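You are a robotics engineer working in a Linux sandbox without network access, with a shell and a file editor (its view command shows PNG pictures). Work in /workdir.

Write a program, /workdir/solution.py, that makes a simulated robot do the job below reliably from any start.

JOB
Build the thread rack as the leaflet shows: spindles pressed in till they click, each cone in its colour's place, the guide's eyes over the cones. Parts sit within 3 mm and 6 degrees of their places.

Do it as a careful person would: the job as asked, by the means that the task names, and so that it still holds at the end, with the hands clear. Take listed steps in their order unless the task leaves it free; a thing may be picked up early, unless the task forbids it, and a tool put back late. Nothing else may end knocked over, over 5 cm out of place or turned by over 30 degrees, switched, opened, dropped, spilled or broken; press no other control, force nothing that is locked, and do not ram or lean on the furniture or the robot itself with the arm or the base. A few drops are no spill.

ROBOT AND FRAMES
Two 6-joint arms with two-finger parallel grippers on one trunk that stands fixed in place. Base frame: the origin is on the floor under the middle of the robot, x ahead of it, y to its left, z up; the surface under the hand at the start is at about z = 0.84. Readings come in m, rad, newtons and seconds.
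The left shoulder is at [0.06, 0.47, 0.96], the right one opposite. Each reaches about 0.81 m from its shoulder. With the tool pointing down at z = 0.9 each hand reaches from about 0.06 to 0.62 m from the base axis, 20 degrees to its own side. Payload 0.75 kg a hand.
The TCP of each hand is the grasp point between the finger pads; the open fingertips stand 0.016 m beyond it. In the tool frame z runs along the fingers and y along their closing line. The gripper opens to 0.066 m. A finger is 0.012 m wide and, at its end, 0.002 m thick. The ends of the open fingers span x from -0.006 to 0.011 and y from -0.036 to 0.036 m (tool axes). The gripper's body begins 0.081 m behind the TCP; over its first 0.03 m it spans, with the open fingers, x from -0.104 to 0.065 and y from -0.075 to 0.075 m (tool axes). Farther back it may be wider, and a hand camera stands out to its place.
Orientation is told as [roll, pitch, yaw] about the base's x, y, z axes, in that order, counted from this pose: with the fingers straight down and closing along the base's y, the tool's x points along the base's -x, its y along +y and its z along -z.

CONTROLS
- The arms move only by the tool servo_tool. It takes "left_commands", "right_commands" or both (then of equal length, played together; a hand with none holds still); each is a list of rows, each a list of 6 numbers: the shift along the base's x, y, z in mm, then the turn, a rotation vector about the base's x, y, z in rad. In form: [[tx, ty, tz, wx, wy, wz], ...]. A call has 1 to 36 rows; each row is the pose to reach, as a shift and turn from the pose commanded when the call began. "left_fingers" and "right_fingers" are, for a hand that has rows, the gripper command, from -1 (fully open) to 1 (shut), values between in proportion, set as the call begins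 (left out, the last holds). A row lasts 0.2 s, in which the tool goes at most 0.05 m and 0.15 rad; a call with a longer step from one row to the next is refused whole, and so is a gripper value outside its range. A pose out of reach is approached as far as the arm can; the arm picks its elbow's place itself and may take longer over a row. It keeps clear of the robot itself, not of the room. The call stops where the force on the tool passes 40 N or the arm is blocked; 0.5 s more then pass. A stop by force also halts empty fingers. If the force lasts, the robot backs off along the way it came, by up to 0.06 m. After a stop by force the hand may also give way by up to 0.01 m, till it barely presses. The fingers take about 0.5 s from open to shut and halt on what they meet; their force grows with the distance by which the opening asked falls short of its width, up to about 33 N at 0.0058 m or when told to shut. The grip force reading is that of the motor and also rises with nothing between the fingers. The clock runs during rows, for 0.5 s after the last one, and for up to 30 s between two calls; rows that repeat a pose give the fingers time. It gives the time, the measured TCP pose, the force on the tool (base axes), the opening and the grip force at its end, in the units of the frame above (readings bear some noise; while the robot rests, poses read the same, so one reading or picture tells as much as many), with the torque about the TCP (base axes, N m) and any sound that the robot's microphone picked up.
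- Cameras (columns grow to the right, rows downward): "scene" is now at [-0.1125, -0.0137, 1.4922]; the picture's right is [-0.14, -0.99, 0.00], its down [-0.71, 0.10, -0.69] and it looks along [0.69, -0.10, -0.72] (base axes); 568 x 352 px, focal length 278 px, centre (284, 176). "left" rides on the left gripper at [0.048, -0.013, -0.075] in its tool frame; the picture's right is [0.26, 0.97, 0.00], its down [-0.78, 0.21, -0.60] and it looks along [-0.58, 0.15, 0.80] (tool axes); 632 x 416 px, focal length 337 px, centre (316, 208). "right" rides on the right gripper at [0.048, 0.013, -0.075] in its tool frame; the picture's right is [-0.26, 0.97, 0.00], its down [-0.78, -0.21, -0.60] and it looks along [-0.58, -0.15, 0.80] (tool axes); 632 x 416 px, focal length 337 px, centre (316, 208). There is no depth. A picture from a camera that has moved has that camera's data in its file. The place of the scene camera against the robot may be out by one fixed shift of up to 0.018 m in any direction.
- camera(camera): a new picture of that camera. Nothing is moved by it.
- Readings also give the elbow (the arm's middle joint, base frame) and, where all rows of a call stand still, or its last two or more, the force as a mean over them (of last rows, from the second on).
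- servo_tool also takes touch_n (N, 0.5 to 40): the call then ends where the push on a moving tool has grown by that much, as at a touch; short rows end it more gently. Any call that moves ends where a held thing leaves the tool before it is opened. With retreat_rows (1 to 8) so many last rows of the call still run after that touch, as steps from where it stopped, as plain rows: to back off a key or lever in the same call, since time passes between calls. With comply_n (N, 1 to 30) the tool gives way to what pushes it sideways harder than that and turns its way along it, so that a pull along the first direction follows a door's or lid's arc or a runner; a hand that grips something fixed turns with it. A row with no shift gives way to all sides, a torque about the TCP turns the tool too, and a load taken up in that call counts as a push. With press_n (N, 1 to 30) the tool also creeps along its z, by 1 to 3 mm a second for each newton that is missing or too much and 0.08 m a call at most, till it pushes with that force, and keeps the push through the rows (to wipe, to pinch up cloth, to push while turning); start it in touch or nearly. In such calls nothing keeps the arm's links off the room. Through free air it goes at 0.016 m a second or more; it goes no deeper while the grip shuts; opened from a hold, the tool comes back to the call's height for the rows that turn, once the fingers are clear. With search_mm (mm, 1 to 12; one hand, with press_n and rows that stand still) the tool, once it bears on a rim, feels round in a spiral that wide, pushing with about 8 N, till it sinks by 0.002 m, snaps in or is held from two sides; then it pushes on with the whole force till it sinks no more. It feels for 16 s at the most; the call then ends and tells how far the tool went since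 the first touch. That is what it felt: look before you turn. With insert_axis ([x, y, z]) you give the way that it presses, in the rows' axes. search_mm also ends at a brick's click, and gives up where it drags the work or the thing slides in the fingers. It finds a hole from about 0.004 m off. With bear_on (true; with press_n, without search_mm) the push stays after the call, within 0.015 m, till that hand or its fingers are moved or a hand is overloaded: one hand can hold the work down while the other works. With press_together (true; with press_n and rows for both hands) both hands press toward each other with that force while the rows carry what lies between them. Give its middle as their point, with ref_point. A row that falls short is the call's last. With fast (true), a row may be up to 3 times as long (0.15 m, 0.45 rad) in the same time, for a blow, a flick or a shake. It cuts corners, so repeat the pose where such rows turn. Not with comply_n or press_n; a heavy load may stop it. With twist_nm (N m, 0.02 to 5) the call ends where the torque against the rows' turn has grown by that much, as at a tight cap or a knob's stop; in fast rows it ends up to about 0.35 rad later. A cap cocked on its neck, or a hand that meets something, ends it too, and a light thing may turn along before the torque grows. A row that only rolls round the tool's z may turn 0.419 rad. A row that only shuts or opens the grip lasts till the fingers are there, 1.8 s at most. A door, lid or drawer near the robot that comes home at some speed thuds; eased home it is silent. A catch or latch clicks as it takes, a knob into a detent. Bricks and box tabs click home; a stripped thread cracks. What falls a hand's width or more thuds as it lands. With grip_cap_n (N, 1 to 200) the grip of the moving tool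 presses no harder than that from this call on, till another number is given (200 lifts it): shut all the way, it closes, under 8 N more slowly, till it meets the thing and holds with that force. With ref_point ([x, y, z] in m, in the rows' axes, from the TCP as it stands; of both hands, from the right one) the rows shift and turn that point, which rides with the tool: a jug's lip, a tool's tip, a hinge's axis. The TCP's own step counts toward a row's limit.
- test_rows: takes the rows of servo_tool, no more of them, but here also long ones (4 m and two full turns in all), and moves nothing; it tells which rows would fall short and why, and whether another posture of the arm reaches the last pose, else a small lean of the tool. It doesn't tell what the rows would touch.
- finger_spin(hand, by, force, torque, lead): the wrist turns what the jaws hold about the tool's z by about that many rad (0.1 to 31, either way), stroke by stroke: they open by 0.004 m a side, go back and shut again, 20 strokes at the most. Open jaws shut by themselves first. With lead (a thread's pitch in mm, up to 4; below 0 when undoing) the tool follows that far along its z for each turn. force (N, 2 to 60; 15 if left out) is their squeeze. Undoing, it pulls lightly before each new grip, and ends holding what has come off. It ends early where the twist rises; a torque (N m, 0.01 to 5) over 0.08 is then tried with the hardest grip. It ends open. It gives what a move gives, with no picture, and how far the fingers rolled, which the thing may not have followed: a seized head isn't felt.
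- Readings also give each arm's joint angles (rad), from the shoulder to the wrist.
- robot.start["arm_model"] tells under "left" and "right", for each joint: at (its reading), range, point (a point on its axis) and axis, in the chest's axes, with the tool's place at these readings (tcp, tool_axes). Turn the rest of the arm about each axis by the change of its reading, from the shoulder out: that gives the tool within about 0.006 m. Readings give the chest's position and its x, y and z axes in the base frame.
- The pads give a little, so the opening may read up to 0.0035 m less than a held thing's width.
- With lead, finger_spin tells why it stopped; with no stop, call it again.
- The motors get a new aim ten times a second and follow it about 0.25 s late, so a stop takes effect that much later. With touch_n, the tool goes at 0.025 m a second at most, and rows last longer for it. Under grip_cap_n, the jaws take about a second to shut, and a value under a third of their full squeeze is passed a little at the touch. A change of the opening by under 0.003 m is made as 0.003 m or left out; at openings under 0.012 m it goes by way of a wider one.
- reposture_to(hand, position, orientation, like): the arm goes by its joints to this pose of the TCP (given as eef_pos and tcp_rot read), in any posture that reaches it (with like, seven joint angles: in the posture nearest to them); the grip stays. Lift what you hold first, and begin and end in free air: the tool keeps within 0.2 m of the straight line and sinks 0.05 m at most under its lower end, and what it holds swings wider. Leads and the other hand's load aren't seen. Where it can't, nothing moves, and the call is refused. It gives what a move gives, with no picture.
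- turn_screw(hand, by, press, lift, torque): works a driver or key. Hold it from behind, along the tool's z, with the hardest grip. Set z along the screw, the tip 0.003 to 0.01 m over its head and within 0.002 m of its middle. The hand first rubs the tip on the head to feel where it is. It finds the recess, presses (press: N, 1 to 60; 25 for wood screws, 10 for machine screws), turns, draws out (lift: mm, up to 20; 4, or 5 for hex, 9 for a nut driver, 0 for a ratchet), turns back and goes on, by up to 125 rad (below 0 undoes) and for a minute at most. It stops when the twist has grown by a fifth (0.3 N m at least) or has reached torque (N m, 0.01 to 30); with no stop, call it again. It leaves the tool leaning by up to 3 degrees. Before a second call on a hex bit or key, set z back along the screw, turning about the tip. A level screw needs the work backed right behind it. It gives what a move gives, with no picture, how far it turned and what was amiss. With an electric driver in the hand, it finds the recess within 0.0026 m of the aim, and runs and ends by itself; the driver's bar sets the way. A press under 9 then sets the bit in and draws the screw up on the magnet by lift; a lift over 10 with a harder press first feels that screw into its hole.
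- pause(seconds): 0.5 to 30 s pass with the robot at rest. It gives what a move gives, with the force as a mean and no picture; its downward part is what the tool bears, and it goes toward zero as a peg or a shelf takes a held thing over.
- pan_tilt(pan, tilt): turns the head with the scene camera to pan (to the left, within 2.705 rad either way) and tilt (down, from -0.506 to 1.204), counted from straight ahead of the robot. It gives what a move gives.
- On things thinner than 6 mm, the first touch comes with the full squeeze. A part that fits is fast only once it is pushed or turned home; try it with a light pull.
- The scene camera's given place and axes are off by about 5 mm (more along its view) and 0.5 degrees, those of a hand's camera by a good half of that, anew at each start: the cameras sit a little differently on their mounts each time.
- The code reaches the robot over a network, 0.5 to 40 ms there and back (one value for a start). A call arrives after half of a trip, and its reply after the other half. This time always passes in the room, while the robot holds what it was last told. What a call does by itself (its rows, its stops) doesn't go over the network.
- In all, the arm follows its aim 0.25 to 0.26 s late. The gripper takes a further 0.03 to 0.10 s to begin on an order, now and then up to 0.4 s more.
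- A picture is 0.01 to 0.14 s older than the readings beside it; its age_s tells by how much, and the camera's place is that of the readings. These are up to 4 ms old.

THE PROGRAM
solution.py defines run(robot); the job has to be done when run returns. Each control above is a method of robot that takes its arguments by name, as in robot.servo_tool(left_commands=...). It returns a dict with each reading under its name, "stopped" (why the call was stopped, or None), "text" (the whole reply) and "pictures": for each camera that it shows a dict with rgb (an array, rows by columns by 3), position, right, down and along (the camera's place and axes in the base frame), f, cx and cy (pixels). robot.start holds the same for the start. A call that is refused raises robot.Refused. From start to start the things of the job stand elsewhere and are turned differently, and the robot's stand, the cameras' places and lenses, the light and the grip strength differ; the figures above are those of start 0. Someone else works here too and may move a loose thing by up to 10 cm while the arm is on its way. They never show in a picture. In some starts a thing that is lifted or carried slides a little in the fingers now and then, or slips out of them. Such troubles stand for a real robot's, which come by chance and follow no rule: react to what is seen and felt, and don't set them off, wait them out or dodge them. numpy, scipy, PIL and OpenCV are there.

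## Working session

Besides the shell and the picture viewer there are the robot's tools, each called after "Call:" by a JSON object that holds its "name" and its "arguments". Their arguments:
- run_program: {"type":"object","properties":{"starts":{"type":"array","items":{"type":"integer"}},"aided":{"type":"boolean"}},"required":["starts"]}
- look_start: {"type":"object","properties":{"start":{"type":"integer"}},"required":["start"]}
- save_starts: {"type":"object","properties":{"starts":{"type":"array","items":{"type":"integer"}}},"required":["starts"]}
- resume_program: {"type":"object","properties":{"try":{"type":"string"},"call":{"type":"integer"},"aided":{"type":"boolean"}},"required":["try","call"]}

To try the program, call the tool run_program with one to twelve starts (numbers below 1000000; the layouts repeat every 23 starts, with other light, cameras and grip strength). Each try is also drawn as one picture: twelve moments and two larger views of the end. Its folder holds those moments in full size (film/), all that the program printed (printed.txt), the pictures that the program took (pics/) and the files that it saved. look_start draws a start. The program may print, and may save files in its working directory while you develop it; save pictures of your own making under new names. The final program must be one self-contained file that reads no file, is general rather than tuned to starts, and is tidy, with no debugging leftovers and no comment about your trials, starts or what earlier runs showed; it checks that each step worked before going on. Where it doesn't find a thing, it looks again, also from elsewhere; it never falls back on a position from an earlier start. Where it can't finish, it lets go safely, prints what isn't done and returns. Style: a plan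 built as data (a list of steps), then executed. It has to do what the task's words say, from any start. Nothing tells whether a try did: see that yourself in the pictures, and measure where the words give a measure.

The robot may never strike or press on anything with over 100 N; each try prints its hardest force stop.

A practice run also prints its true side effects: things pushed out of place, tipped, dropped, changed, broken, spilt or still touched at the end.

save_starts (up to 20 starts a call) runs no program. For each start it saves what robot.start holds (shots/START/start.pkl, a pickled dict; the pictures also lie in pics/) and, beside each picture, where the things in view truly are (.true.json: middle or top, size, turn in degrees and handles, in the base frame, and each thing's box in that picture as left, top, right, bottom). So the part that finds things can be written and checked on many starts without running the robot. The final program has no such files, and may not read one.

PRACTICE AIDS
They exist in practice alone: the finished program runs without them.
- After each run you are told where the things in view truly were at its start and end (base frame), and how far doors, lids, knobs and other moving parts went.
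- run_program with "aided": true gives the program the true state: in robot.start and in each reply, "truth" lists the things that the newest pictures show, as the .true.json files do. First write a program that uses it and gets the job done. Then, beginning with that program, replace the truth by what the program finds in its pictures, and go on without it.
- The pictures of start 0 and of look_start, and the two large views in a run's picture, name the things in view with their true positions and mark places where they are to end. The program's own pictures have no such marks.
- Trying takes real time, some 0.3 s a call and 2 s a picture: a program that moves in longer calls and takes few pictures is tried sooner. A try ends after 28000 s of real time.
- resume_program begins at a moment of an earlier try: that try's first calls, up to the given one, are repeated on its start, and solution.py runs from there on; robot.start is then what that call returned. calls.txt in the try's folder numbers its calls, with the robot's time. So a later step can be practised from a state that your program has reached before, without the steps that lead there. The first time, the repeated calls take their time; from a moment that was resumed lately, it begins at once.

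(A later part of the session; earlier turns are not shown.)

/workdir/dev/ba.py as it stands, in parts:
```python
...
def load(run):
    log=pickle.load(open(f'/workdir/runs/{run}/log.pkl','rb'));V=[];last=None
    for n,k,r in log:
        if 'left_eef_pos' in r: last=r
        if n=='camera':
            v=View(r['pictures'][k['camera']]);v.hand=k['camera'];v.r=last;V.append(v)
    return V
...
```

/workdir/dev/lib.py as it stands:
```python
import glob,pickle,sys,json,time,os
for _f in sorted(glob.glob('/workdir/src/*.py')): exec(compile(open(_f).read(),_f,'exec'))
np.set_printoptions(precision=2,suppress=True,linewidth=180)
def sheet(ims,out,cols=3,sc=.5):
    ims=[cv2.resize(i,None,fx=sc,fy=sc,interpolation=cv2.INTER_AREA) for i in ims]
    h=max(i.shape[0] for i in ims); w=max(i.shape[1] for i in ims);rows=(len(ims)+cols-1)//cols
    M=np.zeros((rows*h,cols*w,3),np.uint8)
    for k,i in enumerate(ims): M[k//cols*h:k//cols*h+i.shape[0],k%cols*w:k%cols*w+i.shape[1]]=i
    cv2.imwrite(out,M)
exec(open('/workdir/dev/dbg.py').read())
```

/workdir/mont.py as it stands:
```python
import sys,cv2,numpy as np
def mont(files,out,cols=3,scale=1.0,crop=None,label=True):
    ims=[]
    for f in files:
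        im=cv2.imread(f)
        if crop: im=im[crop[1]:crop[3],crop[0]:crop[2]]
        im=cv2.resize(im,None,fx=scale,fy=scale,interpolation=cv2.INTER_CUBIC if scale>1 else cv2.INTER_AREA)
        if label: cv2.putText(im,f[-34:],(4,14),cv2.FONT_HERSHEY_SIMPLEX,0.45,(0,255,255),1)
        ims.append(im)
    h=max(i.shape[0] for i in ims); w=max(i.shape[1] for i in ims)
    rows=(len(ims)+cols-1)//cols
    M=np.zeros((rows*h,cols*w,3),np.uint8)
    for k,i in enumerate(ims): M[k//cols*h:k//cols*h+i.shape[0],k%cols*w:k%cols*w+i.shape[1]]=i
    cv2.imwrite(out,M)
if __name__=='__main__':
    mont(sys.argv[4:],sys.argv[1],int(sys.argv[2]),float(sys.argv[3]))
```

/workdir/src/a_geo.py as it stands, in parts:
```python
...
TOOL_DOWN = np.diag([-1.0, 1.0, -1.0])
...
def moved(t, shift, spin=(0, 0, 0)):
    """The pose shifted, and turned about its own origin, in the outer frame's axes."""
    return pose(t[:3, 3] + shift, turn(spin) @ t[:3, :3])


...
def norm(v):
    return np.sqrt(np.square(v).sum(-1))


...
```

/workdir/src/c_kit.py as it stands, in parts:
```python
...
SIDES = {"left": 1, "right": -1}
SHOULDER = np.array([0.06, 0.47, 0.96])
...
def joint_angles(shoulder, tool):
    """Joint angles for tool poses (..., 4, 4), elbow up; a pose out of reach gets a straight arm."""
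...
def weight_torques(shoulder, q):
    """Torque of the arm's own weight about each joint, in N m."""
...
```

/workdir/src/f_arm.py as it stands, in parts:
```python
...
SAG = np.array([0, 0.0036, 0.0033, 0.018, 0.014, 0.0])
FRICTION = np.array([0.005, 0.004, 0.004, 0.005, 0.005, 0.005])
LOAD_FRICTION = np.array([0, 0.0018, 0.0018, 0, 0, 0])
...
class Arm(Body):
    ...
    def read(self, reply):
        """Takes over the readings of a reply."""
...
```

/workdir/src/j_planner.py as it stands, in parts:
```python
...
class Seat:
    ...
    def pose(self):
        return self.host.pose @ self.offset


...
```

Call:
{"name": "resume_program", "arguments": {"try": "021_start1", "call": 20, "aided": true}}

```text
start 1: the program ran to its end; ended at 342 s after 308 calls; force stops 0; side effects: ts pin1 is still touched; picture: runs/022_start1/film.png
truly, at the start (base frame, m): cone pad middle [0.382, 0.3, 0.855], turned 30.0 degrees; cone holder middle [0.463, -0.227, 0.869], turned 22.0 degrees; cone pad middle [0.574, 0.374, 0.844], turned -61.0 degrees; cone holder middle [0.289, -0.231, 0.863], turned -8.0 degrees; cone pad middle [0.469, 0.353, 0.844], turned 165.0 degrees; cone holder middle [0.393, -0.249, 0.869], turned 3.0 degrees; cone of thread middle [0.555, -0.32, 0.904], turned -90.0 degrees; cone of thread middle [0.377, -0.346, 0.904], turned 25.0 degrees; cone of thread middle [0.46, -0.32, 0.904], turned -90.0 degrees; square mast middle [0.51, 0.285, 0.951], turned -90.0 degrees; thread guide middle [0.374, -0.04, 0.862], turned -90.0 degrees; spindle middle [0.365, 0.14, 0.896], turned -90.0 degrees; spindle middle [0.46, 0.14, 0.896], turned -90.0 degrees; spindle middle [0.555, 0.14, 0.896], turned -90.0 degrees; thread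 kit board middle [0.46, -0.04, 0.86], turned -90.0 degrees; thread rack base middle [0.525, -0.04, 0.873], turned -90.0 degrees
truly, at the end (base frame, m): cone pad middle [0.382, 0.3, 0.855], turned 30.0 degrees; cone holder middle [0.463, -0.227, 0.869], turned 22.0 degrees; cone pad middle [0.574, 0.374, 0.844], turned -61.0 degrees; cone holder middle [0.289, -0.231, 0.863], turned -8.0 degrees; cone pad middle [0.469, 0.353, 0.844], turned 165.0 degrees; cone holder middle [0.393, -0.249, 0.869], turned 3.0 degrees; cone of thread middle [0.555, -0.32, 0.904], turned -90.0 degrees; cone of thread middle [0.377, -0.346, 0.904], turned 25.0 degrees; cone of thread middle [0.46, -0.32, 0.904], turned -90.0 degrees; square mast middle [0.51, 0.285, 0.951], turned -90.0 degrees; thread guide middle [0.374, -0.04, 0.862], turned -90.0 degrees; spindle middle [0.51, -0.128, 0.921], turned -170.0 degrees; spindle middle [0.46, 0.14, 0.896], turned -90.0 degrees; thread rack base middle [0.525, -0.04, 0.873], turned -90.0 degrees; thread kit board middle [0.46, -0.04, 0.86], turned -90.0 degrees; leaflet middle [0.763, -0.054, 0.973], turned -90.0 degrees
hover rel [ 0.7  0.7 22.4] tilt [-0.4 -0.3 -0. ] sd [0.2 0.3 0.3]
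A 0 0 [ 0.5 -0.6  1. ] [-0.2  0.4 -1.4] [-0.2 -0.3 -5.3] [ 0.1 -0.2  2. ]
A 0.7 0 [ 0.  -0.8 -1.4] [ 0.  -0.4 -1.6] [-0.1 -0.8 -6.9] [-2.  -2.   1.5]
A -0.7 0 [-0.9 -1.8 -0.7] [-0.4 -1.3 -1.8] [-0.9 -0.2 -4.3] [-2.4 -3.6  1.2]
A 0 0.7 [-0.2  1.2  0. ] [-0.6 -0.9 -2.7] [-0.8 -1.1 -5.9] [-1.6 -1.4  2.6]
A 0 -0.7 [ 0.7 -0.6  0.1] [ 0.5 -0.7 -1.4] [-0.  -0.8 -7.1] [-0.7 -0.3  1.8]
A 0.7 0.7 [ 1.7 -0.4  0.6] [ 0.6 -0.1 -1.6] [-0.2 -0.6 -6.5] [-2.4 -4.6  0.6]
A -0.7 0.7 [-0.7 -1.4 -0.5] [-0.3 -1.2 -1.6] [-0.9 -1.1 -7.7] [-4.1 -5.7  1.4]
A -0.7 -0.7 [-0.7 -0.7  0.3] [-0.7 -0.7 -1.8] [-0.6 -0.6 -5.3] [-0.5  0.6  3.1]
A 0.7 -0.7 [0.9 0.3 0.4] [1.1 0.1 0.3] [3.1 0.4 0.3] [-0.6  2.7  8.7]
hover rel [ 1.  -1.4 21.1] tilt [-0.   0.4 -0. ] sd [0.2 0.3 0.3]
C fwd 0 0 [-0.2 -0.3 -0.4 -0.4 -3.4 -4.8 -4.3 -5.8] [ 0.6 -1.6 -5.8] [-1.1 -3.   0.9]
       rel [ 0.2 -0.6 23.6] tilt [ 0.3 -0.4  0. ] sd [0.2 0.3 0.3]
C fwd 1.5 0 [ 0.1 -0.7 -2.3 -2.7 -4.1 -3.6 -3.3 -4.8] [ 3.1 -1.7 -4.8] [-0.9 -2.4  1.9]
       rel [ 2.1  0.5 24.5] tilt [0.4 0.3 0. ] sd [0.4 0.3 0.3]
C fwd -1.5 0 [ 1.   0.9  0.  -0.1 -0.6 -0.4  0.4  0.4] [ 2.6 -1.7  0.4] [1.5 1.3 9.2]
       rel [-3.  -1.1 20.9] tilt [ 0.1  0.6 -0. ] sd [0.4 0.4 0.4]
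C fwd 0 1.5 [ 0.5  0.4 -0.2 -0.5 -0.7 -0.8 -0.1 -0.1] [ 2.6  0.9 -0.1] [-1.1 -0.6  6.7]
       rel [-0.5  1.  22. ] tilt [0.3 0.1 0. ] sd [0.5 0.4 0.4]
C fwd 0 -1.5 [-0.8 -1.4 -1.6 -1.7 -1.8 -1.4 -0.7 -0.7] [ 3.5 -3.6 -0.7] [1.2 1.8 5.2]
       rel [-0.5 -2.1 21.9] tilt [0.5 0.6 0. ] sd [0.5 0.4 0.4]
C side 0 0 [-0.4 -0.9 -1.1 -0.8 -1.2 -1.5 -1.6 -1.6] [ 0.1  4.  -1.6] [1.8 3.4 4.5]
       rel [ 0.2 -0.1 23. ] tilt [-0.  -0.5  0. ] sd [0.4 0.3 0.3]
C side 1.5 0 [ 0.1 -1.4 -1.4 -1.3 -1.6 -1.7 -1.8 -1.7] [ 1.1  3.5 -1.7] [1.2 0.4 2.4]
       rel [ 1.2 -0.4 22.9] tilt [-0.1 -0.5  0. ] sd [0.3 0.3 0.3]
C side -1.5 0 [ 0.1 -1.6 -1.4 -1.6 -1.9 -2.3 -2.4 -2.1] [-2.1  3.  -2.1] [0.4 1.2 2.6]
       rel [-1.3 -0.4 22.4] tilt [-0.2 -0.3 -0. ] sd [0.4 0.3 0.3]
C side 0 1.5 [-0.  -1.9 -2.1 -1.9 -2.  -2.5 -2.6 -2.6] [ 0.4  4.6 -2.6] [1.1 3.1 3.6]
       rel [ 0.8  1.  23.4] tilt [-0.3 -0.7  0. ] sd [0.5 0.4 0.4]
C side 0 -1.5 [-0.8 -2.1 -2.2 -2.1 -2.  -2.5 -2.8 -2.6] [ 0.6  1.3 -2.6] [1.8 1.8 1.7]
       rel [ 0.7 -2.  22. ] tilt [ 0.1 -0.2  0. ] sd [0.5 0.4 0.4]
calls 309 pics 28 t 340.5 real 548
```

```bash
cd /workdir && grep 'look' runs/022_start1/detail.txt | cut -c1-220 | head -12; ls runs/022_start1 | head -8; f=($(ls runs/022_start1/o*.jpg)); python3 mont.py /tmp/m.png 2 0.7 ${f[1]} ${f[4]} ${f[5]} ${f[6]}
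```

```text
#2 look right 2.1s boa88/15 spi78/106[2 2 0] spi79/13[2 1 0] gui46/58[1 2 0] fin70/78 fin96/78 LOST: holder
#4 look right 2.6s spi72/107[2 1 0] spi82/17[2 1 0] fin71/78 fin97/78 LOST: holder
#17 look right 2.4s boa94/13 bas86/269[1 1 0] hol66/12[1 1 0] spi69/109[1 1 1] fin50/77 fin96/59 LOST: holder
#18 look left 4.8s boa99/26 bas89/368[1 1 0] red97/74[1 1 0] spi78/76[1 1 0] gui68/268[1 1 0] fin91/78 fin97/72 fin82/23 LOST: holder
#23 look right 2.4s boa99/12 bas86/265[1 1 0] spi60/111[1 1 0] fin48/76 fin95/59 LOST: holder
#24 look left 5.2s boa99/30 bas91/331[1 1 0] red97/83[1 1 0] spi78/79[1 1 1] gui69/252[1 1 0] fin91/78 fin96/72 fin85/16 LOST: holder
#124 look right 2.3s boa98/12 bas86/268[1 1 0] spi44/109[2 1 1] fin49/75 fin96/59 LOST: holder
#125 look left 4.7s boa99/30 bas90/313[1 1 0] red95/83[1 1 0] spi70/81[1 0 0] gui69/256[1 1 0] fin93/78 fin97/72 fin90/16 LOST: holder
#142 look right 2.5s boa98/12 bas88/266[1 1 0] spi37/108[2 1 1] fin47/75 fin95/59 LOST: holder
#143 look left 5.2s boa99/30 bas90/326[1 1 0] red94/91[1 1 0] spi69/79[1 0 1] gui70/254[1 1 0] fin93/78 fin97/72 fin82/18 LOST: holder
#160 look right 2.6s bas87/268[1 1 0] spi22/108[0 1 2] fin49/75 fin97/59 LOST: holder
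#161 look left 5.4s boa99/28 bas90/324[1 1 0] red95/72[1 0 0] spi46/81[1 1 0] gui69/253[1 1 0] fin93/78 fin97/72 fin91/20 LOST: holder
calls.txt
detail.txt
film
film.png
log.pkl
o0002.jpg
o0004.jpg
o0017.jpg
```

View /tmp/m.png

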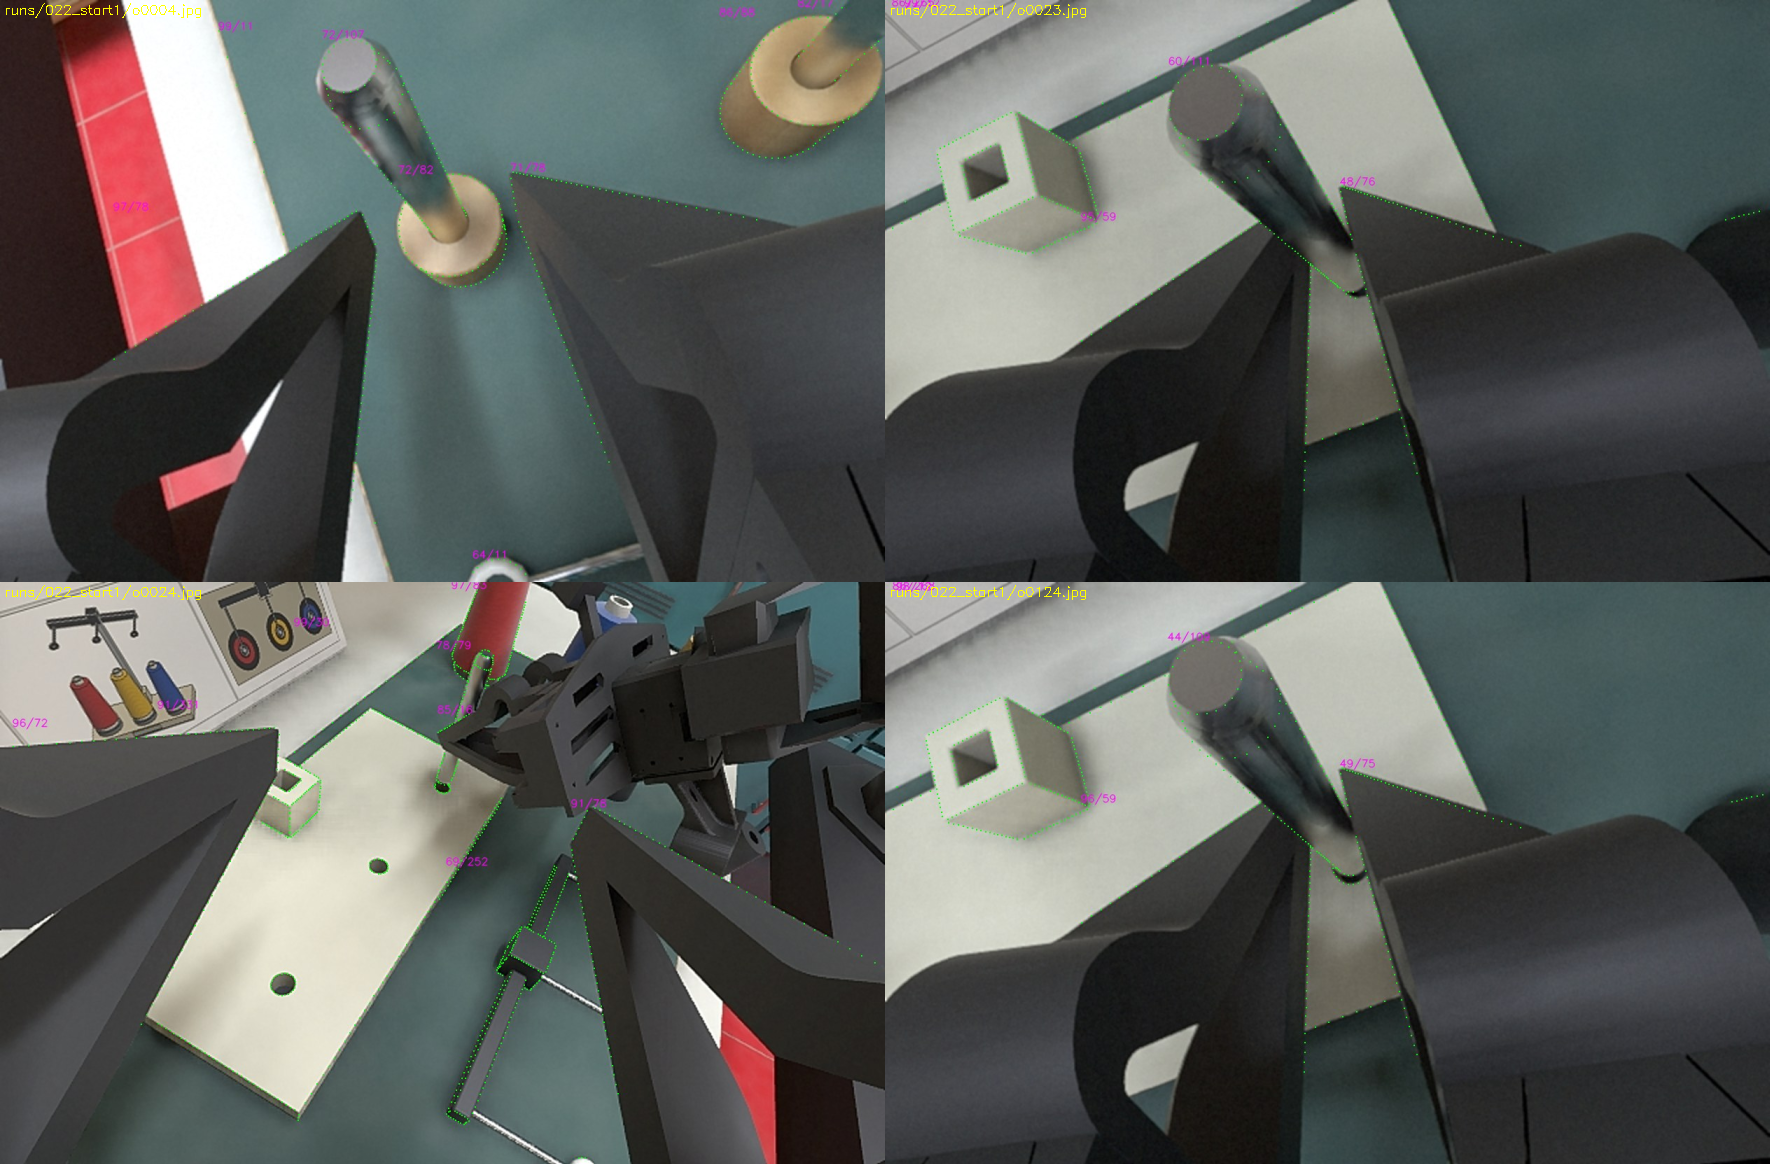

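```bash
cd /workdir && grep -v 'step ' runs/021_start4/detail.txt | tail -22 | cut -c1-200; tail -12 runs/021_start4/printed.txt | cut -c1-160; python3 - <<'E'
import pickle,numpy as np
np.set_printoptions(precision=3,suppress=True,linewidth=200)
L=pickle.load(open('/workdir/runs/021_start4/log.pkl','rb'))
for j in L[0][2]['arm_model']['left']['joints']: print(j)
for n,k,r in L[-8:]:
    if 'left_eef_pos' in r: print(n,r['left_eef_pos'],r['left_tcp_rot'],r['left_joint angles'])
E
```

```text
#601 look right 1.2s boa89/61 bas91/357[-5 0 0] red86/168[-5 1 0] yel83/204[-5 1 0] blu86/250[-4 1 0] pad83/42[-5 0 1] pad84/31[-5 0 0] pad73/77[-5 0 1] mas89/96[-4 1 0] fin96/71 fin97/74 
  > push #605 5.0s 6 [ 0.3 -0.4  0.7] F [ 1.  -0.8  3.9] None
  > push #606 5.1s 10 [ 0.2 -0.3  0.6] F [-0.8  0.7  7.5] None
  > push #607 5.1s 4 [ 0.2 -0.2  0.8] F [-4.7  6.1  0.7] None
#610 look right 1.1s boa86/65 bas91/343[-5 1 0] red86/175[-5 1 0] yel86/204[-4 1 0] blu86/248[-4 1 0] pad84/44[-5 0 1] pad90/32[-5 0 0] pad77/79[-5 0 1] mas89/96[-5 1 0] fin93/71 fin95/74 
#611 look left 1.2s bas83/64[-5 1 0] yel90/224[-4 1 0] blu88/23[-4 1 0] pad84/13[-5 0 1] mas84/187[-5 1 0] fin96/78 fin82/78 fin97/30 
== call 611 t=839 Step(part='mast', place='socket')
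#612 look head 1.3s boa96/107 bas89/40[-5 1 0] blu90/37[-4 1 0] pad95/25[-5 0 1] gui86/105[-4 0 0] mas88/31[-5 1 0] 
  > plan_legs #612 0.2s guide L40/13(1.1)+L85/16(3.4)
#614 look left 0.8s boa96/13 gui77/333[-5 0 0] fin97/78 fin83/78 
#616 look left 0.9s gui69/258[-5 0 0] fin94/78 fin76/78 
  > pick #624 20.4s True w 21.3 F 30
#626 look left 0.9s gui76/156[-5 1 0] fin91/67 fin58/74 
#633 look left 0.7s boa99/14 gui82/329[-4 2 0] fin97/78 fin90/78 
  > set_down #633 12.2s 
  > plan_legs #633 0.0s guide L85/16(3.4)
#635 look left 0.8s boa99/21 bas83/123[-5 1 0] blu86/39[-4 1 0] pad97/23[-5 0 1] pad92/76[-5 0 1] gui78/253[-5 1 0] fin92/78 fin80/78 
#637 look left 0.8s boa98/18 bas81/139[-5 1 0] yel97/20[-4 1 0] blu87/50[-4 1 0] pad93/56[-5 0 1] pad90/79[-5 0 1] gui74/168[-5 1 0] fin97/78 fin86/78 
  > pick #645 20.4s True w 19.8 F 28
  > watch #647 3.4s right
#648 look left 1.4s bas71/99[-5 0 0] yel85/155[-4 0 0] blu77/35[-4 1 0] pad61/24[-5 0 1] pad78/65[-5 0 1] gui58/66[-5 1 2] mas90/91[-5 0 0] fin85/71 fin53/77 
#649 look right 2.4s boa91/76 bas89/167[-4 0 0] red91/186[-5 0 0] yel91/243[-4 0 0] blu90/215[-4 1 0] pad84/56[-5 0 1] pad84/32[-4 0 0] pad94/14[-5 0 1] gui35/161[-5 1 1] mas89/198[-5 0 0] fin23/43 fi
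    lag = self.step(target) @ unit(way)
          ~~~~~~~~~^^^^^^^^
  File "solution.py", line 1774, in step
    m=_step(self,goal);note('      step %s z %.1f miss'%(self.name[0],goal[2,3]*1000),m*1000,'F',self.force,'w %.1f'%(self.width*1000));return m
  File "solution.py", line 894, in step
    plan, aim = self.reachable(goal), moved(goal, self.trim)
                ~~~~~~~~~~~~~~^^^^^^
  File "solution.py", line 888, in reachable
    raise Trouble(f"the {self.name} arm does not reach")
<run_path>.Trouble: the left arm does not reach

calls 650 pics 135 t 884.8 real 1274Traceback (most recent call last):
  File "<stdin>", line 4, in <module>
KeyError: 'joints'
```

```bash
cd /workdir && python3 - <<'E'
import pickle,numpy as np
np.set_printoptions(precision=3,suppress=True,linewidth=200)
L=pickle.load(open('/workdir/runs/021_start4/log.pkl','rb'))
m=L[0][2]['arm_model']['left']
for k,v in m.items(): print(k,v)
for n,k,r in L[-8:]:
    if 'left_eef_pos' in r: print(n,r['left_eef_pos'],r['left_tcp_rot'],r['left_joint angles'])
E
python3 mont.py /tmp/m.png 2 0.7 runs/021_start4/o0635.jpg runs/021_start4/o0637.jpg runs/021_start4/o0648.jpg runs/021_start4/o0649.jpg
```

```text
at [-0.87458, 0.03316, 0.0, 1.48004, -0.0014, 1.65719, -0.87284]
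range [[-3.05433, 3.05433], [-1.81514, 1.22173], [0.0, 0.0], [0.03491, 3.10669], [-3.05433, 3.05433], [-1.8326, 2.19911], [-3.05433, 3.05433]]
point [[0.06, 0.47, -0.048], [0.06, 0.47, 0.0], [0.06, 0.47, 0.0], [0.1046, 0.5233, 0.2979], [0.2326, 0.6765, 0.3094], [0.2967, 0.7531, 0.3151], [0.2946, 0.7509, 0.2104]]
axis [[0.0, 0.0, -1.0], [-0.7672, 0.6414, 0.0], [0.0, 0.0, 0.0], [-0.7672, 0.6414, 0.0], [-0.6403, -0.766, -0.0575], [-0.7673, 0.6413, 0.0014], [0.0195, 0.0212, 0.9996]]
slides [False, False, False, False, False, False, False]
tcp [0.2928, 0.7489, 0.1154]
tool_axes [[-0.9998, -0.0025, 0.0188], [-0.0029, 0.9998, -0.0211], [-0.0187, -0.0212, -0.9996]]
servo_tool [0.3752, -0.0053, 0.8726] [-0.049, 1.36, -3.121] [1.33, 0.888, 0.0, 1.363, -1.511, 1.307, -0.929]
servo_tool [0.3747, -0.0043, 0.8779] [0.004, 1.351, -3.063] [1.33, 0.873, 0.0, 1.365, -1.496, 1.307, -0.932]
servo_tool [0.375, -0.0044, 0.8834] [0.005, 1.349, -3.061] [1.33, 0.86, 0.0, 1.367, -1.492, 1.307, -0.942]
servo_tool [0.3791, -0.0014, 0.9084] [-0.004, 1.351, -3.072] [1.319, 0.801, 0.0, 1.389, -1.492, 1.3, -0.984]
servo_tool [0.5424, 0.0074, 1.1074] [0.012, 1.192, -3.038] [1.016, 0.977, 0.0, 0.243, -1.038, 1.302, -2.08]
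servo_tool [0.5427, 0.0067, 1.108] [0.022, 1.196, -3.032] [1.016, 0.99, 0.0, 0.218, -1.035, 1.304, -2.089]
```

View /tmp/m.png

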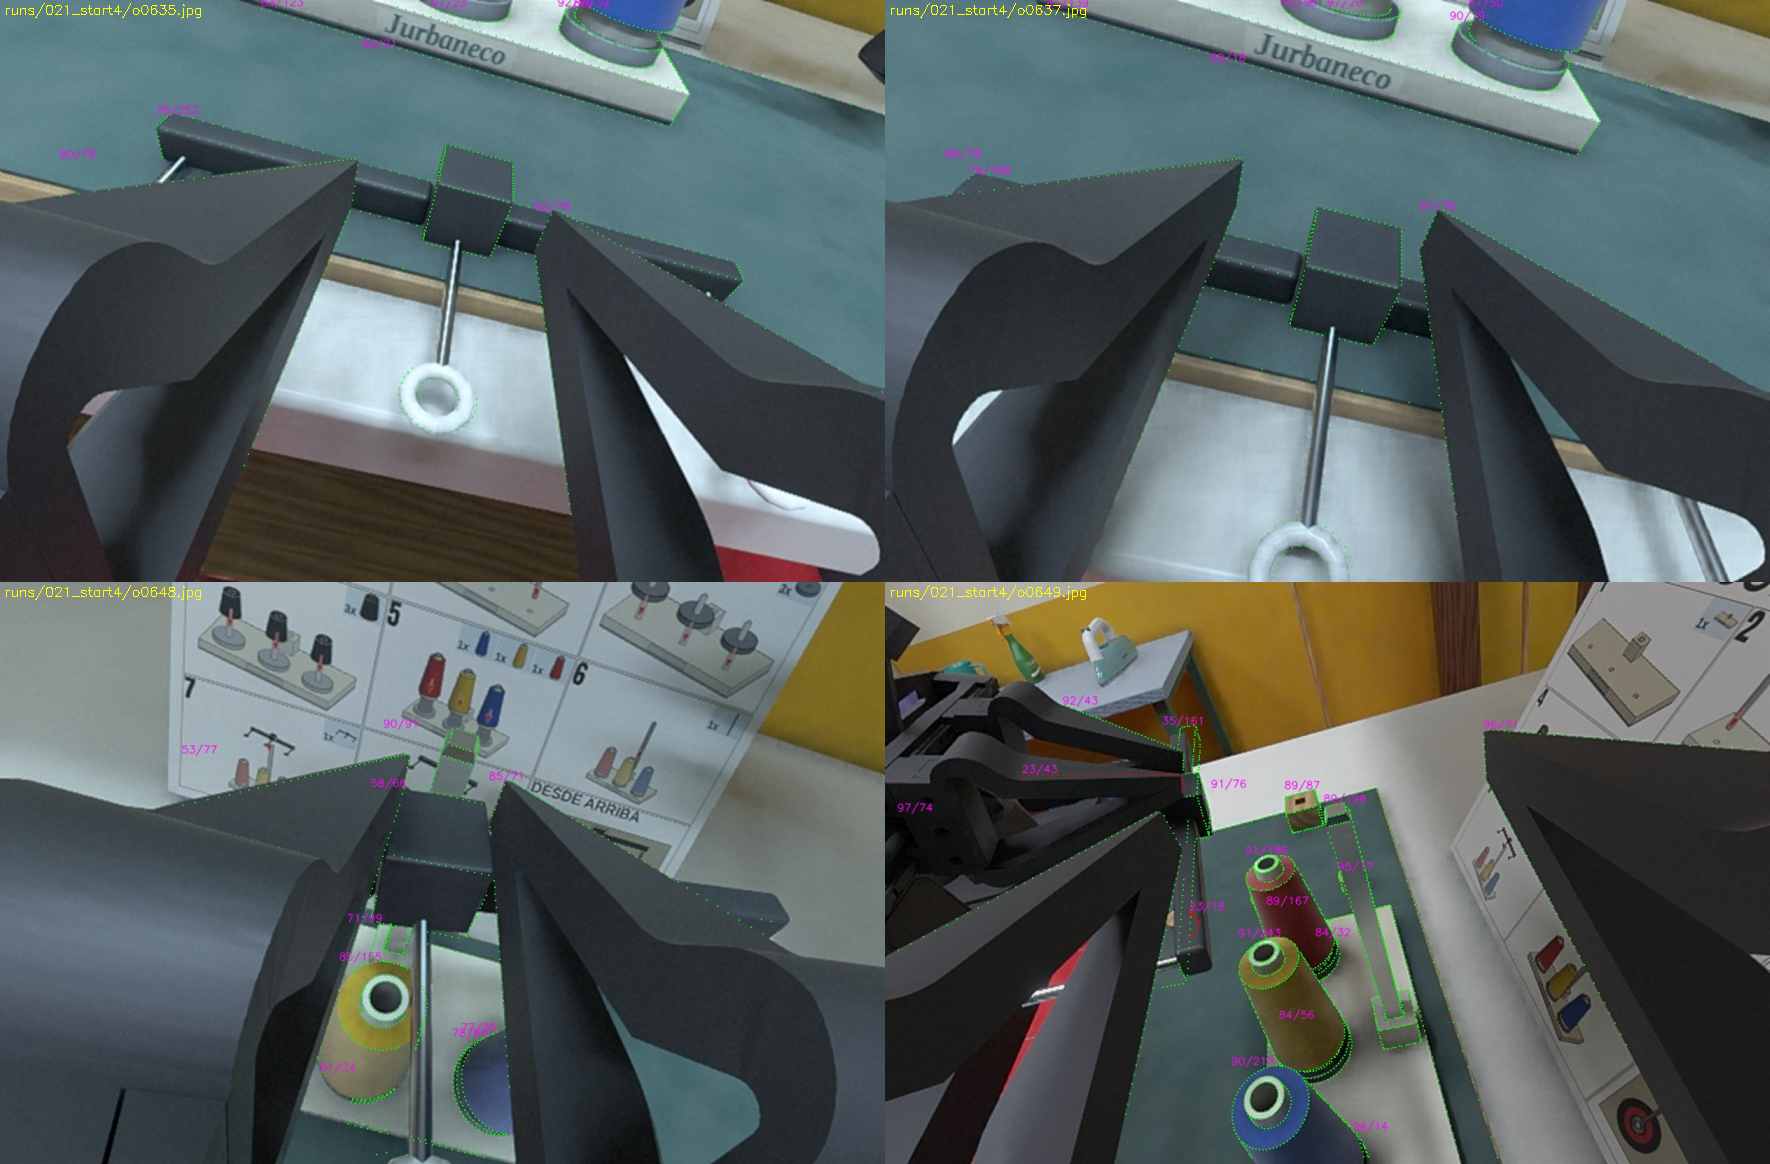

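```bash
cd /workdir && tail -16 runs/021_start4/detail.txt | cut -c1-150; python3 - <<'E'
exec(open('/workdir/dev/lib.py').read())
L=pickle.load(open('/workdir/runs/021_start4/log.pkl','rb'))
np.set_printoptions(precision=3)
for n,k,r in L[632:]:
    if 'left_eef_pos' in r: print(n,r['left_eef_pos'],r['left_tcp_rot'],r['left_joint angles'],r['left_gripper_width'],r['left_force'])
    for x in r.get('truth',[]):
        if x['name']=='thread guide': print('     ',x['centre'],x['tilt'],x['yaw'])
E
```

```text
      step l z 877.3 miss [-1.4 -0.1 -1.1] F [ 0.2 -1.4  1.4] w 21.3
#633 look left 0.7s boa99/14 gui82/329[-4 2 0] fin97/78 fin90/78 
  > set_down #633 12.2s 
  > plan_legs #633 0.0s guide L85/16(3.4)
#635 look left 0.8s boa99/21 bas83/123[-5 1 0] blu86/39[-4 1 0] pad97/23[-5 0 1] pad92/76[-5 0 1] gui78/253[-5 1 0] fin92/78 fin80/78 
#637 look left 0.8s boa98/18 bas81/139[-5 1 0] yel97/20[-4 1 0] blu87/50[-4 1 0] pad93/56[-5 0 1] pad90/79[-5 0 1] gui74/168[-5 1 0] fin97/78 fin86/78
      step l z 871.0 miss [ -5.8  -3.4 -12.4] F [-2.9  8.   3.1] w 40.3
      step l z 870.6 miss [ -8.2  -5.2 -12.4] F [-1.7  6.9  2.6] w 40.3
      step l z 870.1 miss [-4.5 -2.5 -7.2] F [-1.9  6.   3.7] w 40.3
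      step l z 869.7 miss [-1.7 -1.4 -7.2] F [-2.5  6.9  3.3] w 40.3
      step l z 874.7 miss [-2.8 -2.2 -9.2] F [ 1.5 -7.8 -5.2] w 19.8
      step l z 879.7 miss [-3.1 -2.1 -9.7] F [ 1.9 -7.4 -5.1] w 19.8
  > pick #645 20.4s True w 19.8 F 28
  > watch #647 3.4s right
#648 look left 1.4s bas71/99[-5 0 0] yel85/155[-4 0 0] blu77/35[-4 1 0] pad61/24[-5 0 1] pad78/65[-5 0 1] gui58/66[-5 1 2] mas90/91[-5 0 0] fin85/71 f
#649 look right 2.4s boa91/76 bas89/167[-4 0 0] red91/186[-5 0 0] yel91/243[-4 0 0] blu90/215[-4 1 0] pad84/56[-5 0 1] pad84/32[-4 0 0] pad94/14[-5 0 
servo_tool [0.3382, -0.0129, 0.922] [0.04, 0.682, -3.094] [1.264, 0.606, 0.0, 1.29, -0.73, 1.117, -1.557] 0.0403 [2.7, -7.5, -2.0]
      [0.355, -0.011, 0.862] 0 -90.0
      [0.355, -0.011, 0.862] 0 -90.0
servo_tool [0.3265, -0.0002, 0.8815] [-0.018, 1.347, -3.08] [1.422, 0.831, 0.0, 1.442, -1.443, 1.377, -0.895] 0.0403 [0.3, -1.0, 2.1]
      [0.355, -0.011, 0.862] 0 -90.0
      [0.355, -0.011, 0.862] 0 -90.0
servo_tool [0.3633, -0.0001, 0.878] [-0.037, 1.349, -3.098] [1.349, 0.857, 0.0, 1.4, -1.487, 1.325, -0.92] 0.0403 [-2.4, 6.7, 2.6]
      [0.355, -0.011, 0.862] 0 -90.0
      [0.355, -0.011, 0.862] 0 -90.0
servo_tool [0.3642, -0.0031, 0.8774] [-0.03, 1.352, -3.1] [1.349, 0.862, 0.0, 1.393, -1.492, 1.319, -0.922] 0.0403 [-2.9, 8.0, 3.1]
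      [0.355, -0.011, 0.862] 0 -90.0
servo_tool [0.3711, -0.0012, 0.877] [-0.032, 1.353, -3.1] [1.335, 0.864, 0.0, 1.391, -1.501, 1.309, -0.922] 0.0403 [-1.7, 6.9, 2.6]
      [0.355, -0.011, 0.862] 0 -90.0
servo_tool [0.3719, -0.0039, 0.8714] [-0.033, 1.353, -3.103] [1.335, 0.885, 0.0, 1.37, -1.503, 1.309, -0.922] 0.0403 [-1.9, 6.0, 3.7]
      [0.355, -0.011, 0.862] 0 -90.0
servo_tool [0.3737, -0.005, 0.8709] [-0.029, 1.353, -3.1] [1.332, 0.888, 0.0, 1.365, -1.504, 1.306, -0.923] 0.0403 [-2.5, 6.9, 3.3]
      [0.355, -0.011, 0.862] 0 -90.0
servo_tool [0.3752, -0.0053, 0.8726] [-0.049, 1.36, -3.121] [1.33, 0.888, 0.0, 1.363, -1.511, 1.307, -0.929] 0.0198 [-2.2, 6.4, 2.9]
      [0.358, -0.012, 0.863] 1 -83.0
servo_tool [0.3747, -0.0043, 0.8779] [0.004, 1.351, -3.063] [1.33, 0.873, 0.0, 1.365, -1.496, 1.307, -0.932] 0.0198 [1.5, -7.8, -5.2]
      [0.357, -0.011, 0.868] 1 -82.0
servo_tool [0.375, -0.0044, 0.8834] [0.005, 1.349, -3.061] [1.33, 0.86, 0.0, 1.367, -1.492, 1.307, -0.942] 0.0198 [1.9, -7.4, -5.1]
      [0.357, -0.011, 0.874] 1 -82.0
servo_tool [0.3791, -0.0014, 0.9084] [-0.004, 1.351, -3.072] [1.319, 0.801, 0.0, 1.389, -1.492, 1.3, -0.984] 0.0198 [1.7, -7.4, -4.4]
      [0.361, -0.008, 0.899] 1 -82.0
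servo_tool [0.5424, 0.0074, 1.1074] [0.012, 1.192, -3.038] [1.016, 0.977, 0.0, 0.243, -1.038, 1.302, -2.08] 0.0198 [-2.3, 3.8, 0.3]
      [0.519, 0.007, 1.098] 10 -79.0
servo_tool [0.5427, 0.0067, 1.108] [0.022, 1.196, -3.032] [1.016, 0.99, 0.0, 0.218, -1.035, 1.304, -2.089] 0.0198 [0.0, -0.3, 0.0]
      [0.52, 0.007, 1.095] 10 -80.0
      [0.52, 0.007, 1.095] 10 -80.0
      [0.52, 0.007, 1.095] 10 -80.0
```

```bash
cd /workdir && cat > dev/f5.py <<'E'
exec(open('/workdir/dev/lib.py').read())
np.set_printoptions(precision=4,suppress=True)
def data(run):
    L=pickle.load(open(f'/workdir/runs/{run}/log.pkl','rb'));out={s:[] for s in SIDES};aim={};q={}
    for n,k,r in L:
        if 'left_eef_pos' not in r: continue
        for s in SIDES:
            sh=SHOULDER*[1,SIDES[s],1]
            qq=joint_angles(sh,pose(r[s+'_eef_pos'],Rotation.from_euler('xyz',r[s+'_tcp_rot']).as_matrix()@TOOL_DOWN))
            if n=='reposture_to' and k['hand']==s: aim[s]=pose(k['position'],Rotation.from_euler('xyz',k['orientation']).as_matrix()@TOOL_DOWN)
            if n=='servo_tool' and s+'_commands' in k:
                row=np.array(k[s+'_commands'][-1]);aim[s]=moved(aim[s],row[:3]/1000,row[3:])
                if len(k[s+'_commands'])==1 and norm(row)>0: out[s].append((joint_angles(sh,aim[s])-qq,qq-q[s],weight_torques(sh,qq),qq))
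            q[s]=qq
    return out
for run in sys.argv[1:]:
  for s,d in data(run).items():
    u,dq,load,qq=map(np.array,zip(*d));txt=''
    for j in range(6):
        m=np.abs(dq[:,j])>.002;sg=np.sign(dq[m,j]);A=np.c_[-load[m,j],sg,sg*np.abs(load[m,j])]
        if j in(0,5): A=A[:,1:2]
        f=optimize.least_squares(lambda p:A@p-u[m,j],np.zeros(A.shape[1]),loss='cauchy',f_scale=.001)
        cur=-SAG[j]*load[m,j]+sg*(FRICTION[j]+LOAD_FRICTION[j]*np.abs(load[m,j]))
        print(run,s,j,m.sum(),f.x,'mad %.4f'%np.median(np.abs(f.fun)),'now %.4f'%np.median(np.abs(cur-u[m,j])))
E
python3 dev/f5.py 021_start4 021_start3 020_start0
```

```text
021_start4 left 0 31 [0.0049] mad 0.0013 now 0.0012
021_start4 left 1 131 [0.0032 0.005  0.0012] mad 0.0019 now 0.0024
021_start4 left 2 149 [0.0027 0.0004 0.0019] mad 0.0041 now 0.0047
021_start4 left 3 148 [ 0.0176 -0.0022  0.0099] mad 0.0032 now 0.0050
021_start4 left 4 157 [0.0108 0.0026 0.0019] mad 0.0029 now 0.0042
021_start4 left 5 150 [0.0024] mad 0.0033 now 0.0038
021_start4 right 0 15 [0.0033] mad 0.0014 now 0.0021
021_start4 right 1 71 [ 0.0026  0.0235 -0.0016] mad 0.0024 now 0.0036
021_start4 right 2 111 [-0.0009  0.0977 -0.0312] mad 0.0042 now 0.0052
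021_start4 right 3 92 [ 0.0347  0.0154 -0.0283] mad 0.0058 now 0.0076
021_start4 right 4 113 [ 0.036   0.0128 -0.0532] mad 0.0034 now 0.0047
021_start4 right 5 100 [0.0105] mad 0.0058 now 0.0092
021_start3 left 0 15 [0.0051] mad 0.0007 now 0.0008
021_start3 left 1 53 [ 0.0006 -0.0062 -0.    ] mad 0.0023 now 0.0034
021_start3 left 2 64 [ 0.0036  0.0379 -0.0107] mad 0.0046 now 0.0069
021_start3 left 3 62 [ 0.0121 -0.0012  0.0139] mad 0.0029 now 0.0034
021_start3 left 4 75 [-0.0057  0.0032 -0.0051] mad 0.0026 now 0.0064
021_start3 left 5 65 [0.0038] mad 0.0040 now 0.0036
021_start3 right 0 38 [0.0054] mad 0.0008 now 0.0007
021_start3 right 1 146 [0.0029 0.014  0.0001] mad 0.0019 now 0.0029
021_start3 right 2 209 [ 0.0041  0.0105 -0.0011] mad 0.0037 now 0.0051
021_start3 right 3 189 [0.0152 0.0019 0.0022] mad 0.0023 now 0.0034
021_start3 right 4 227 [0.0028 0.0012 0.0027] mad 0.0022 now 0.0050
021_start3 right 5 189 [0.005] mad 0.0026 now 0.0026
020_start0 left 0 12 [0.0034] mad 0.0014 now 0.0020
020_start0 left 1 54 [ 0.0033 -0.002   0.0021] mad 0.0028 now 0.0040
020_start0 left 2 64 [ 0.0029 -0.0053  0.0052] mad 0.0064 now 0.0063
020_start0 left 3 44 [0.017  0.0021 0.0007] mad 0.0017 now 0.0030
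020_start0 left 4 71 [ 0.0144 -0.0004  0.0229] mad 0.0030 now 0.0034
020_start0 left 5 44 [0.0043] mad 0.0031 now 0.0026
020_start0 right 0 37 [0.0056] mad 0.0009 now 0.0014
020_start0 right 1 199 [0.0031 0.0099 0.0002] mad 0.0033 now 0.0036
020_start0 right 2 264 [ 0.0025  0.0198 -0.0048] mad 0.0053 now 0.0056
020_start0 right 3 196 [0.0166 0.0007 0.004 ] mad 0.0023 now 0.0037
020_start0 right 4 284 [ 0.0105  0.0019 -0.0011] mad 0.0034 now 0.0041
020_start0 right 5 246 [0.0036] mad 0.0033 now 0.0035
```

```bash
cd /workdir && python3 - <<'E'
import sys;sys.argv=['x']
exec(open('/workdir/dev/f5.py').read())
d=data('021_start4')['left']
for u,dq,load,q in d[-16:]: print('u',u*1000,'dq',dq[:3]*1000,'load',load[1:5].round(1))
E
```

```text
u [  0.0446  -8.59   -13.6577  13.2601  -2.1108  -7.5641] dq [  0.1319  16.582  -16.5114] load [ 6.6  2.9 -0.1  0.2]
u [  0.5112  -8.2719 -14.8803  12.8453  -3.6778 -16.7219] dq [ 0.0815 12.8175 -3.9886] load [ 6.6  2.9 -0.1  0.2]
u [  5.1968  -7.7523 -18.2496 -10.8793  -3.5632  11.0654] dq [ 7.3725  9.8352 -3.5932] load [ 6.7  2.9 -0.1  0.2]
u [  0.4304  -7.1968 -19.1289  11.5829   3.6905 -12.2864] dq [  0.0736  14.8441 -11.1862] load [ 6.7  2.9 -0.1  0.2]
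u [  4.7258 -34.7262 -10.4894   9.1195  -4.536   -8.696 ] dq [  4.4447 -19.5083  -3.2356] load [ 6.7  2.9 -0.1  0.2]
u [  0.7086 -34.3943 -15.0087   2.5637  -1.3241   1.5006] dq [-0.5462 -8.0605 -0.2572] load [ 6.7  2.9 -0.1  0.2]
u [  0.1077 -10.5649   2.8443  11.0919  -5.7129  -7.9327] dq [-0.1137  9.0192  1.2147] load [ 7.4  2.9 -0.3  0. ]
u [ -0.25   -10.7108  -1.0856  12.1106  -2.6247  -7.0607] dq [-0.0181  7.4687  7.7223] load [ 7.4  2.9 -0.3  0. ]
u [ -0.5176 -10.5319  -2.414    5.0976  -4.9638  -3.4157] dq [-0.0302  7.6379  0.925 ] load [ 7.5  2.9 -0.3  0. ]
u [-1.4676 -9.0778 -5.5061  1.0243 -1.5432  1.3699] dq [0.1793 7.1022 2.0313] load [ 7.5  2.9 -0.3  0. ]
u [ -16.8694   37.3559   21.0509  135.5609   29.9938 -132.9115] dq [ 0.7024  6.225  -8.3014] load [ 7.5  2.4 -0.4 -0.3]
u [ -18.7673   37.6322   19.1272  134.5823   30.0918 -132.8812] dq [14.1081  1.5979 -0.8618] load [ 7.5  2.4 -0.4 -0.3]
u [ -22.7175   40.0975   13.4126  131.1941   35.2492 -129.7454] dq [  0.417   19.1361 -17.1259] load [ 7.6  2.4 -0.4 -0.3]
u [ -16.855    39.1231   15.2969  135.5455   32.0733 -130.6843] dq [ 3.0382  4.6312 -7.8818] load [ 7.6  2.4 -0.4 -0.3]
u [ -19.0868    7.6964   33.4628  130.2344   32.9771 -129.4953] dq [  0.0362 -16.5758   5.2978] load [ 7.6  2.5 -0.4 -0.3]
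u [ -19.7163    7.6501   37.2869  133.6303   32.1355 -133.6774] dq [  0.6396 -11.8239   0.2747] load [ 7.6  2.5 -0.4 -0.3]
```

```bash
cd /workdir && python3 - <<'E'
import sys;sys.argv=['x']
exec(open('/workdir/dev/f5.py').read())
L=pickle.load(open(f'/workdir/runs/021_start4/log.pkl','rb'))
sh=SHOULDER;aim=None
for i,(n,k,r) in enumerate(L):
    s='left'
    if n=='reposture_to' and k['hand']==s: aim=pose(k['position'],Rotation.from_euler('xyz',k['orientation']).as_matrix()@TOOL_DOWN)
    if n=='servo_tool' and s+'_commands' in k:
        rows=np.array(k[s+'_commands']);ps=[moved(aim,row[:3]/1000,row[3:]) for row in rows];aim=ps[-1]
        if i in(632,634,636):
            qq=joint_angles(sh,pose(r[s+'_eef_pos'],Rotation.from_euler('xyz',r[s+'_tcp_rot']).as_matrix()@TOOL_DOWN))
            print(i,len(rows),(joint_angles(sh,aim)-qq)*1000,r['text'].split('\n')[0][:300])
            if i==634: print(joint_angles(sh,np.array(ps)));print(r['text'][:1500])
E
```

```text
632 7 [ -4.3849 -37.8371   2.1624   4.2381  -0.8696  -1.4558] t: 865.1
634 14 [ -27.7626   43.1472   29.6194  129.0279   36.3748 -130.8664] t: 868.4
[[-1.2738  0.6002  1.2929  0.7584  1.1322  1.5352]
 [-1.283   0.6091  1.3011  0.7986  1.1494  1.5021]
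 [-1.2966  0.6218  1.3129  0.8589  1.1751  1.4523]
 [-1.3149  0.6388  1.3286  0.9393  1.2094  1.386 ]
 [-1.3331  0.6557  1.3443  1.0196  1.2436  1.3197]
 [-1.3513  0.6726  1.36    1.0998  1.2779  1.2534]
 [-1.3679  0.6971  1.3766  1.1757  1.3046  1.1822]
 [-1.383   0.7286  1.3939  1.2475  1.3243  1.1064]
 [-1.398   0.7602  1.4113  1.3192  1.344   1.0306]
 [-1.4131  0.7917  1.4286  1.3909  1.3636  0.9549]
 [-1.4282  0.8233  1.446   1.4625  1.3832  0.8791]
 [-1.4395  0.847   1.459   1.5161  1.3979  0.8223]
 [-1.4471  0.8628  1.4677  1.5518  1.4077  0.7844]
 [-1.4506  0.8707  1.4718  1.5697  1.4125  0.7654]]
t: 868.4
left_eef_pos: [0.3265, -0.0002, 0.8815]
left_tcp_rot: [-0.018, 1.347, -3.08]
left_force: [0.3, -1.0, 2.1]
left_wrist_torque: [0.01, 0.16, -0.04]
left_gripper_width: 0.0403
left_finger_force: 0.1
left_joint angles: [1.422, 0.831, 0.0, 1.442, -1.443, 1.377, -0.895]
left_elbow: [0.0989, 0.2111, 1.119]
left hand out of reach, approached as far as the arm can: row 12 (row 12: the arm would meet the robot's body; short by 0.008 m and 0.07 rad)
right_eef_pos: [0.6293, -0.1628, 0.9864]
right_tcp_rot: [0.353, 1.508, -1.332]
right_force: [-1.1, 0.0, 1.5]
right_wrist_torque: [0.01, 0.02, 0.01]
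right_gripper_width: 0.0661
right_finger_force: 0.1
right_joint angles: [0.197, 0.913, 0.0, 0.991, 1.618, 1.258, 1.216]
right_elbow: [0.3291, -0.416, 1.0961]
left joints allow a turn about the tool's z of: [2.094, -3.84]
chest position: [-0.0003, 0.0, 0.96]
chest axes: [[1.0, 0.0, 0.0], [0.0, 1.0, 0.0], [0.0, 0.0, 1.0]]
head pan, tilt: [-0.099, 0.901]
636 5 [ -17.1678   40.0618   18.1075  137.3733   30.4346 -133.7766] t: 870.4
```

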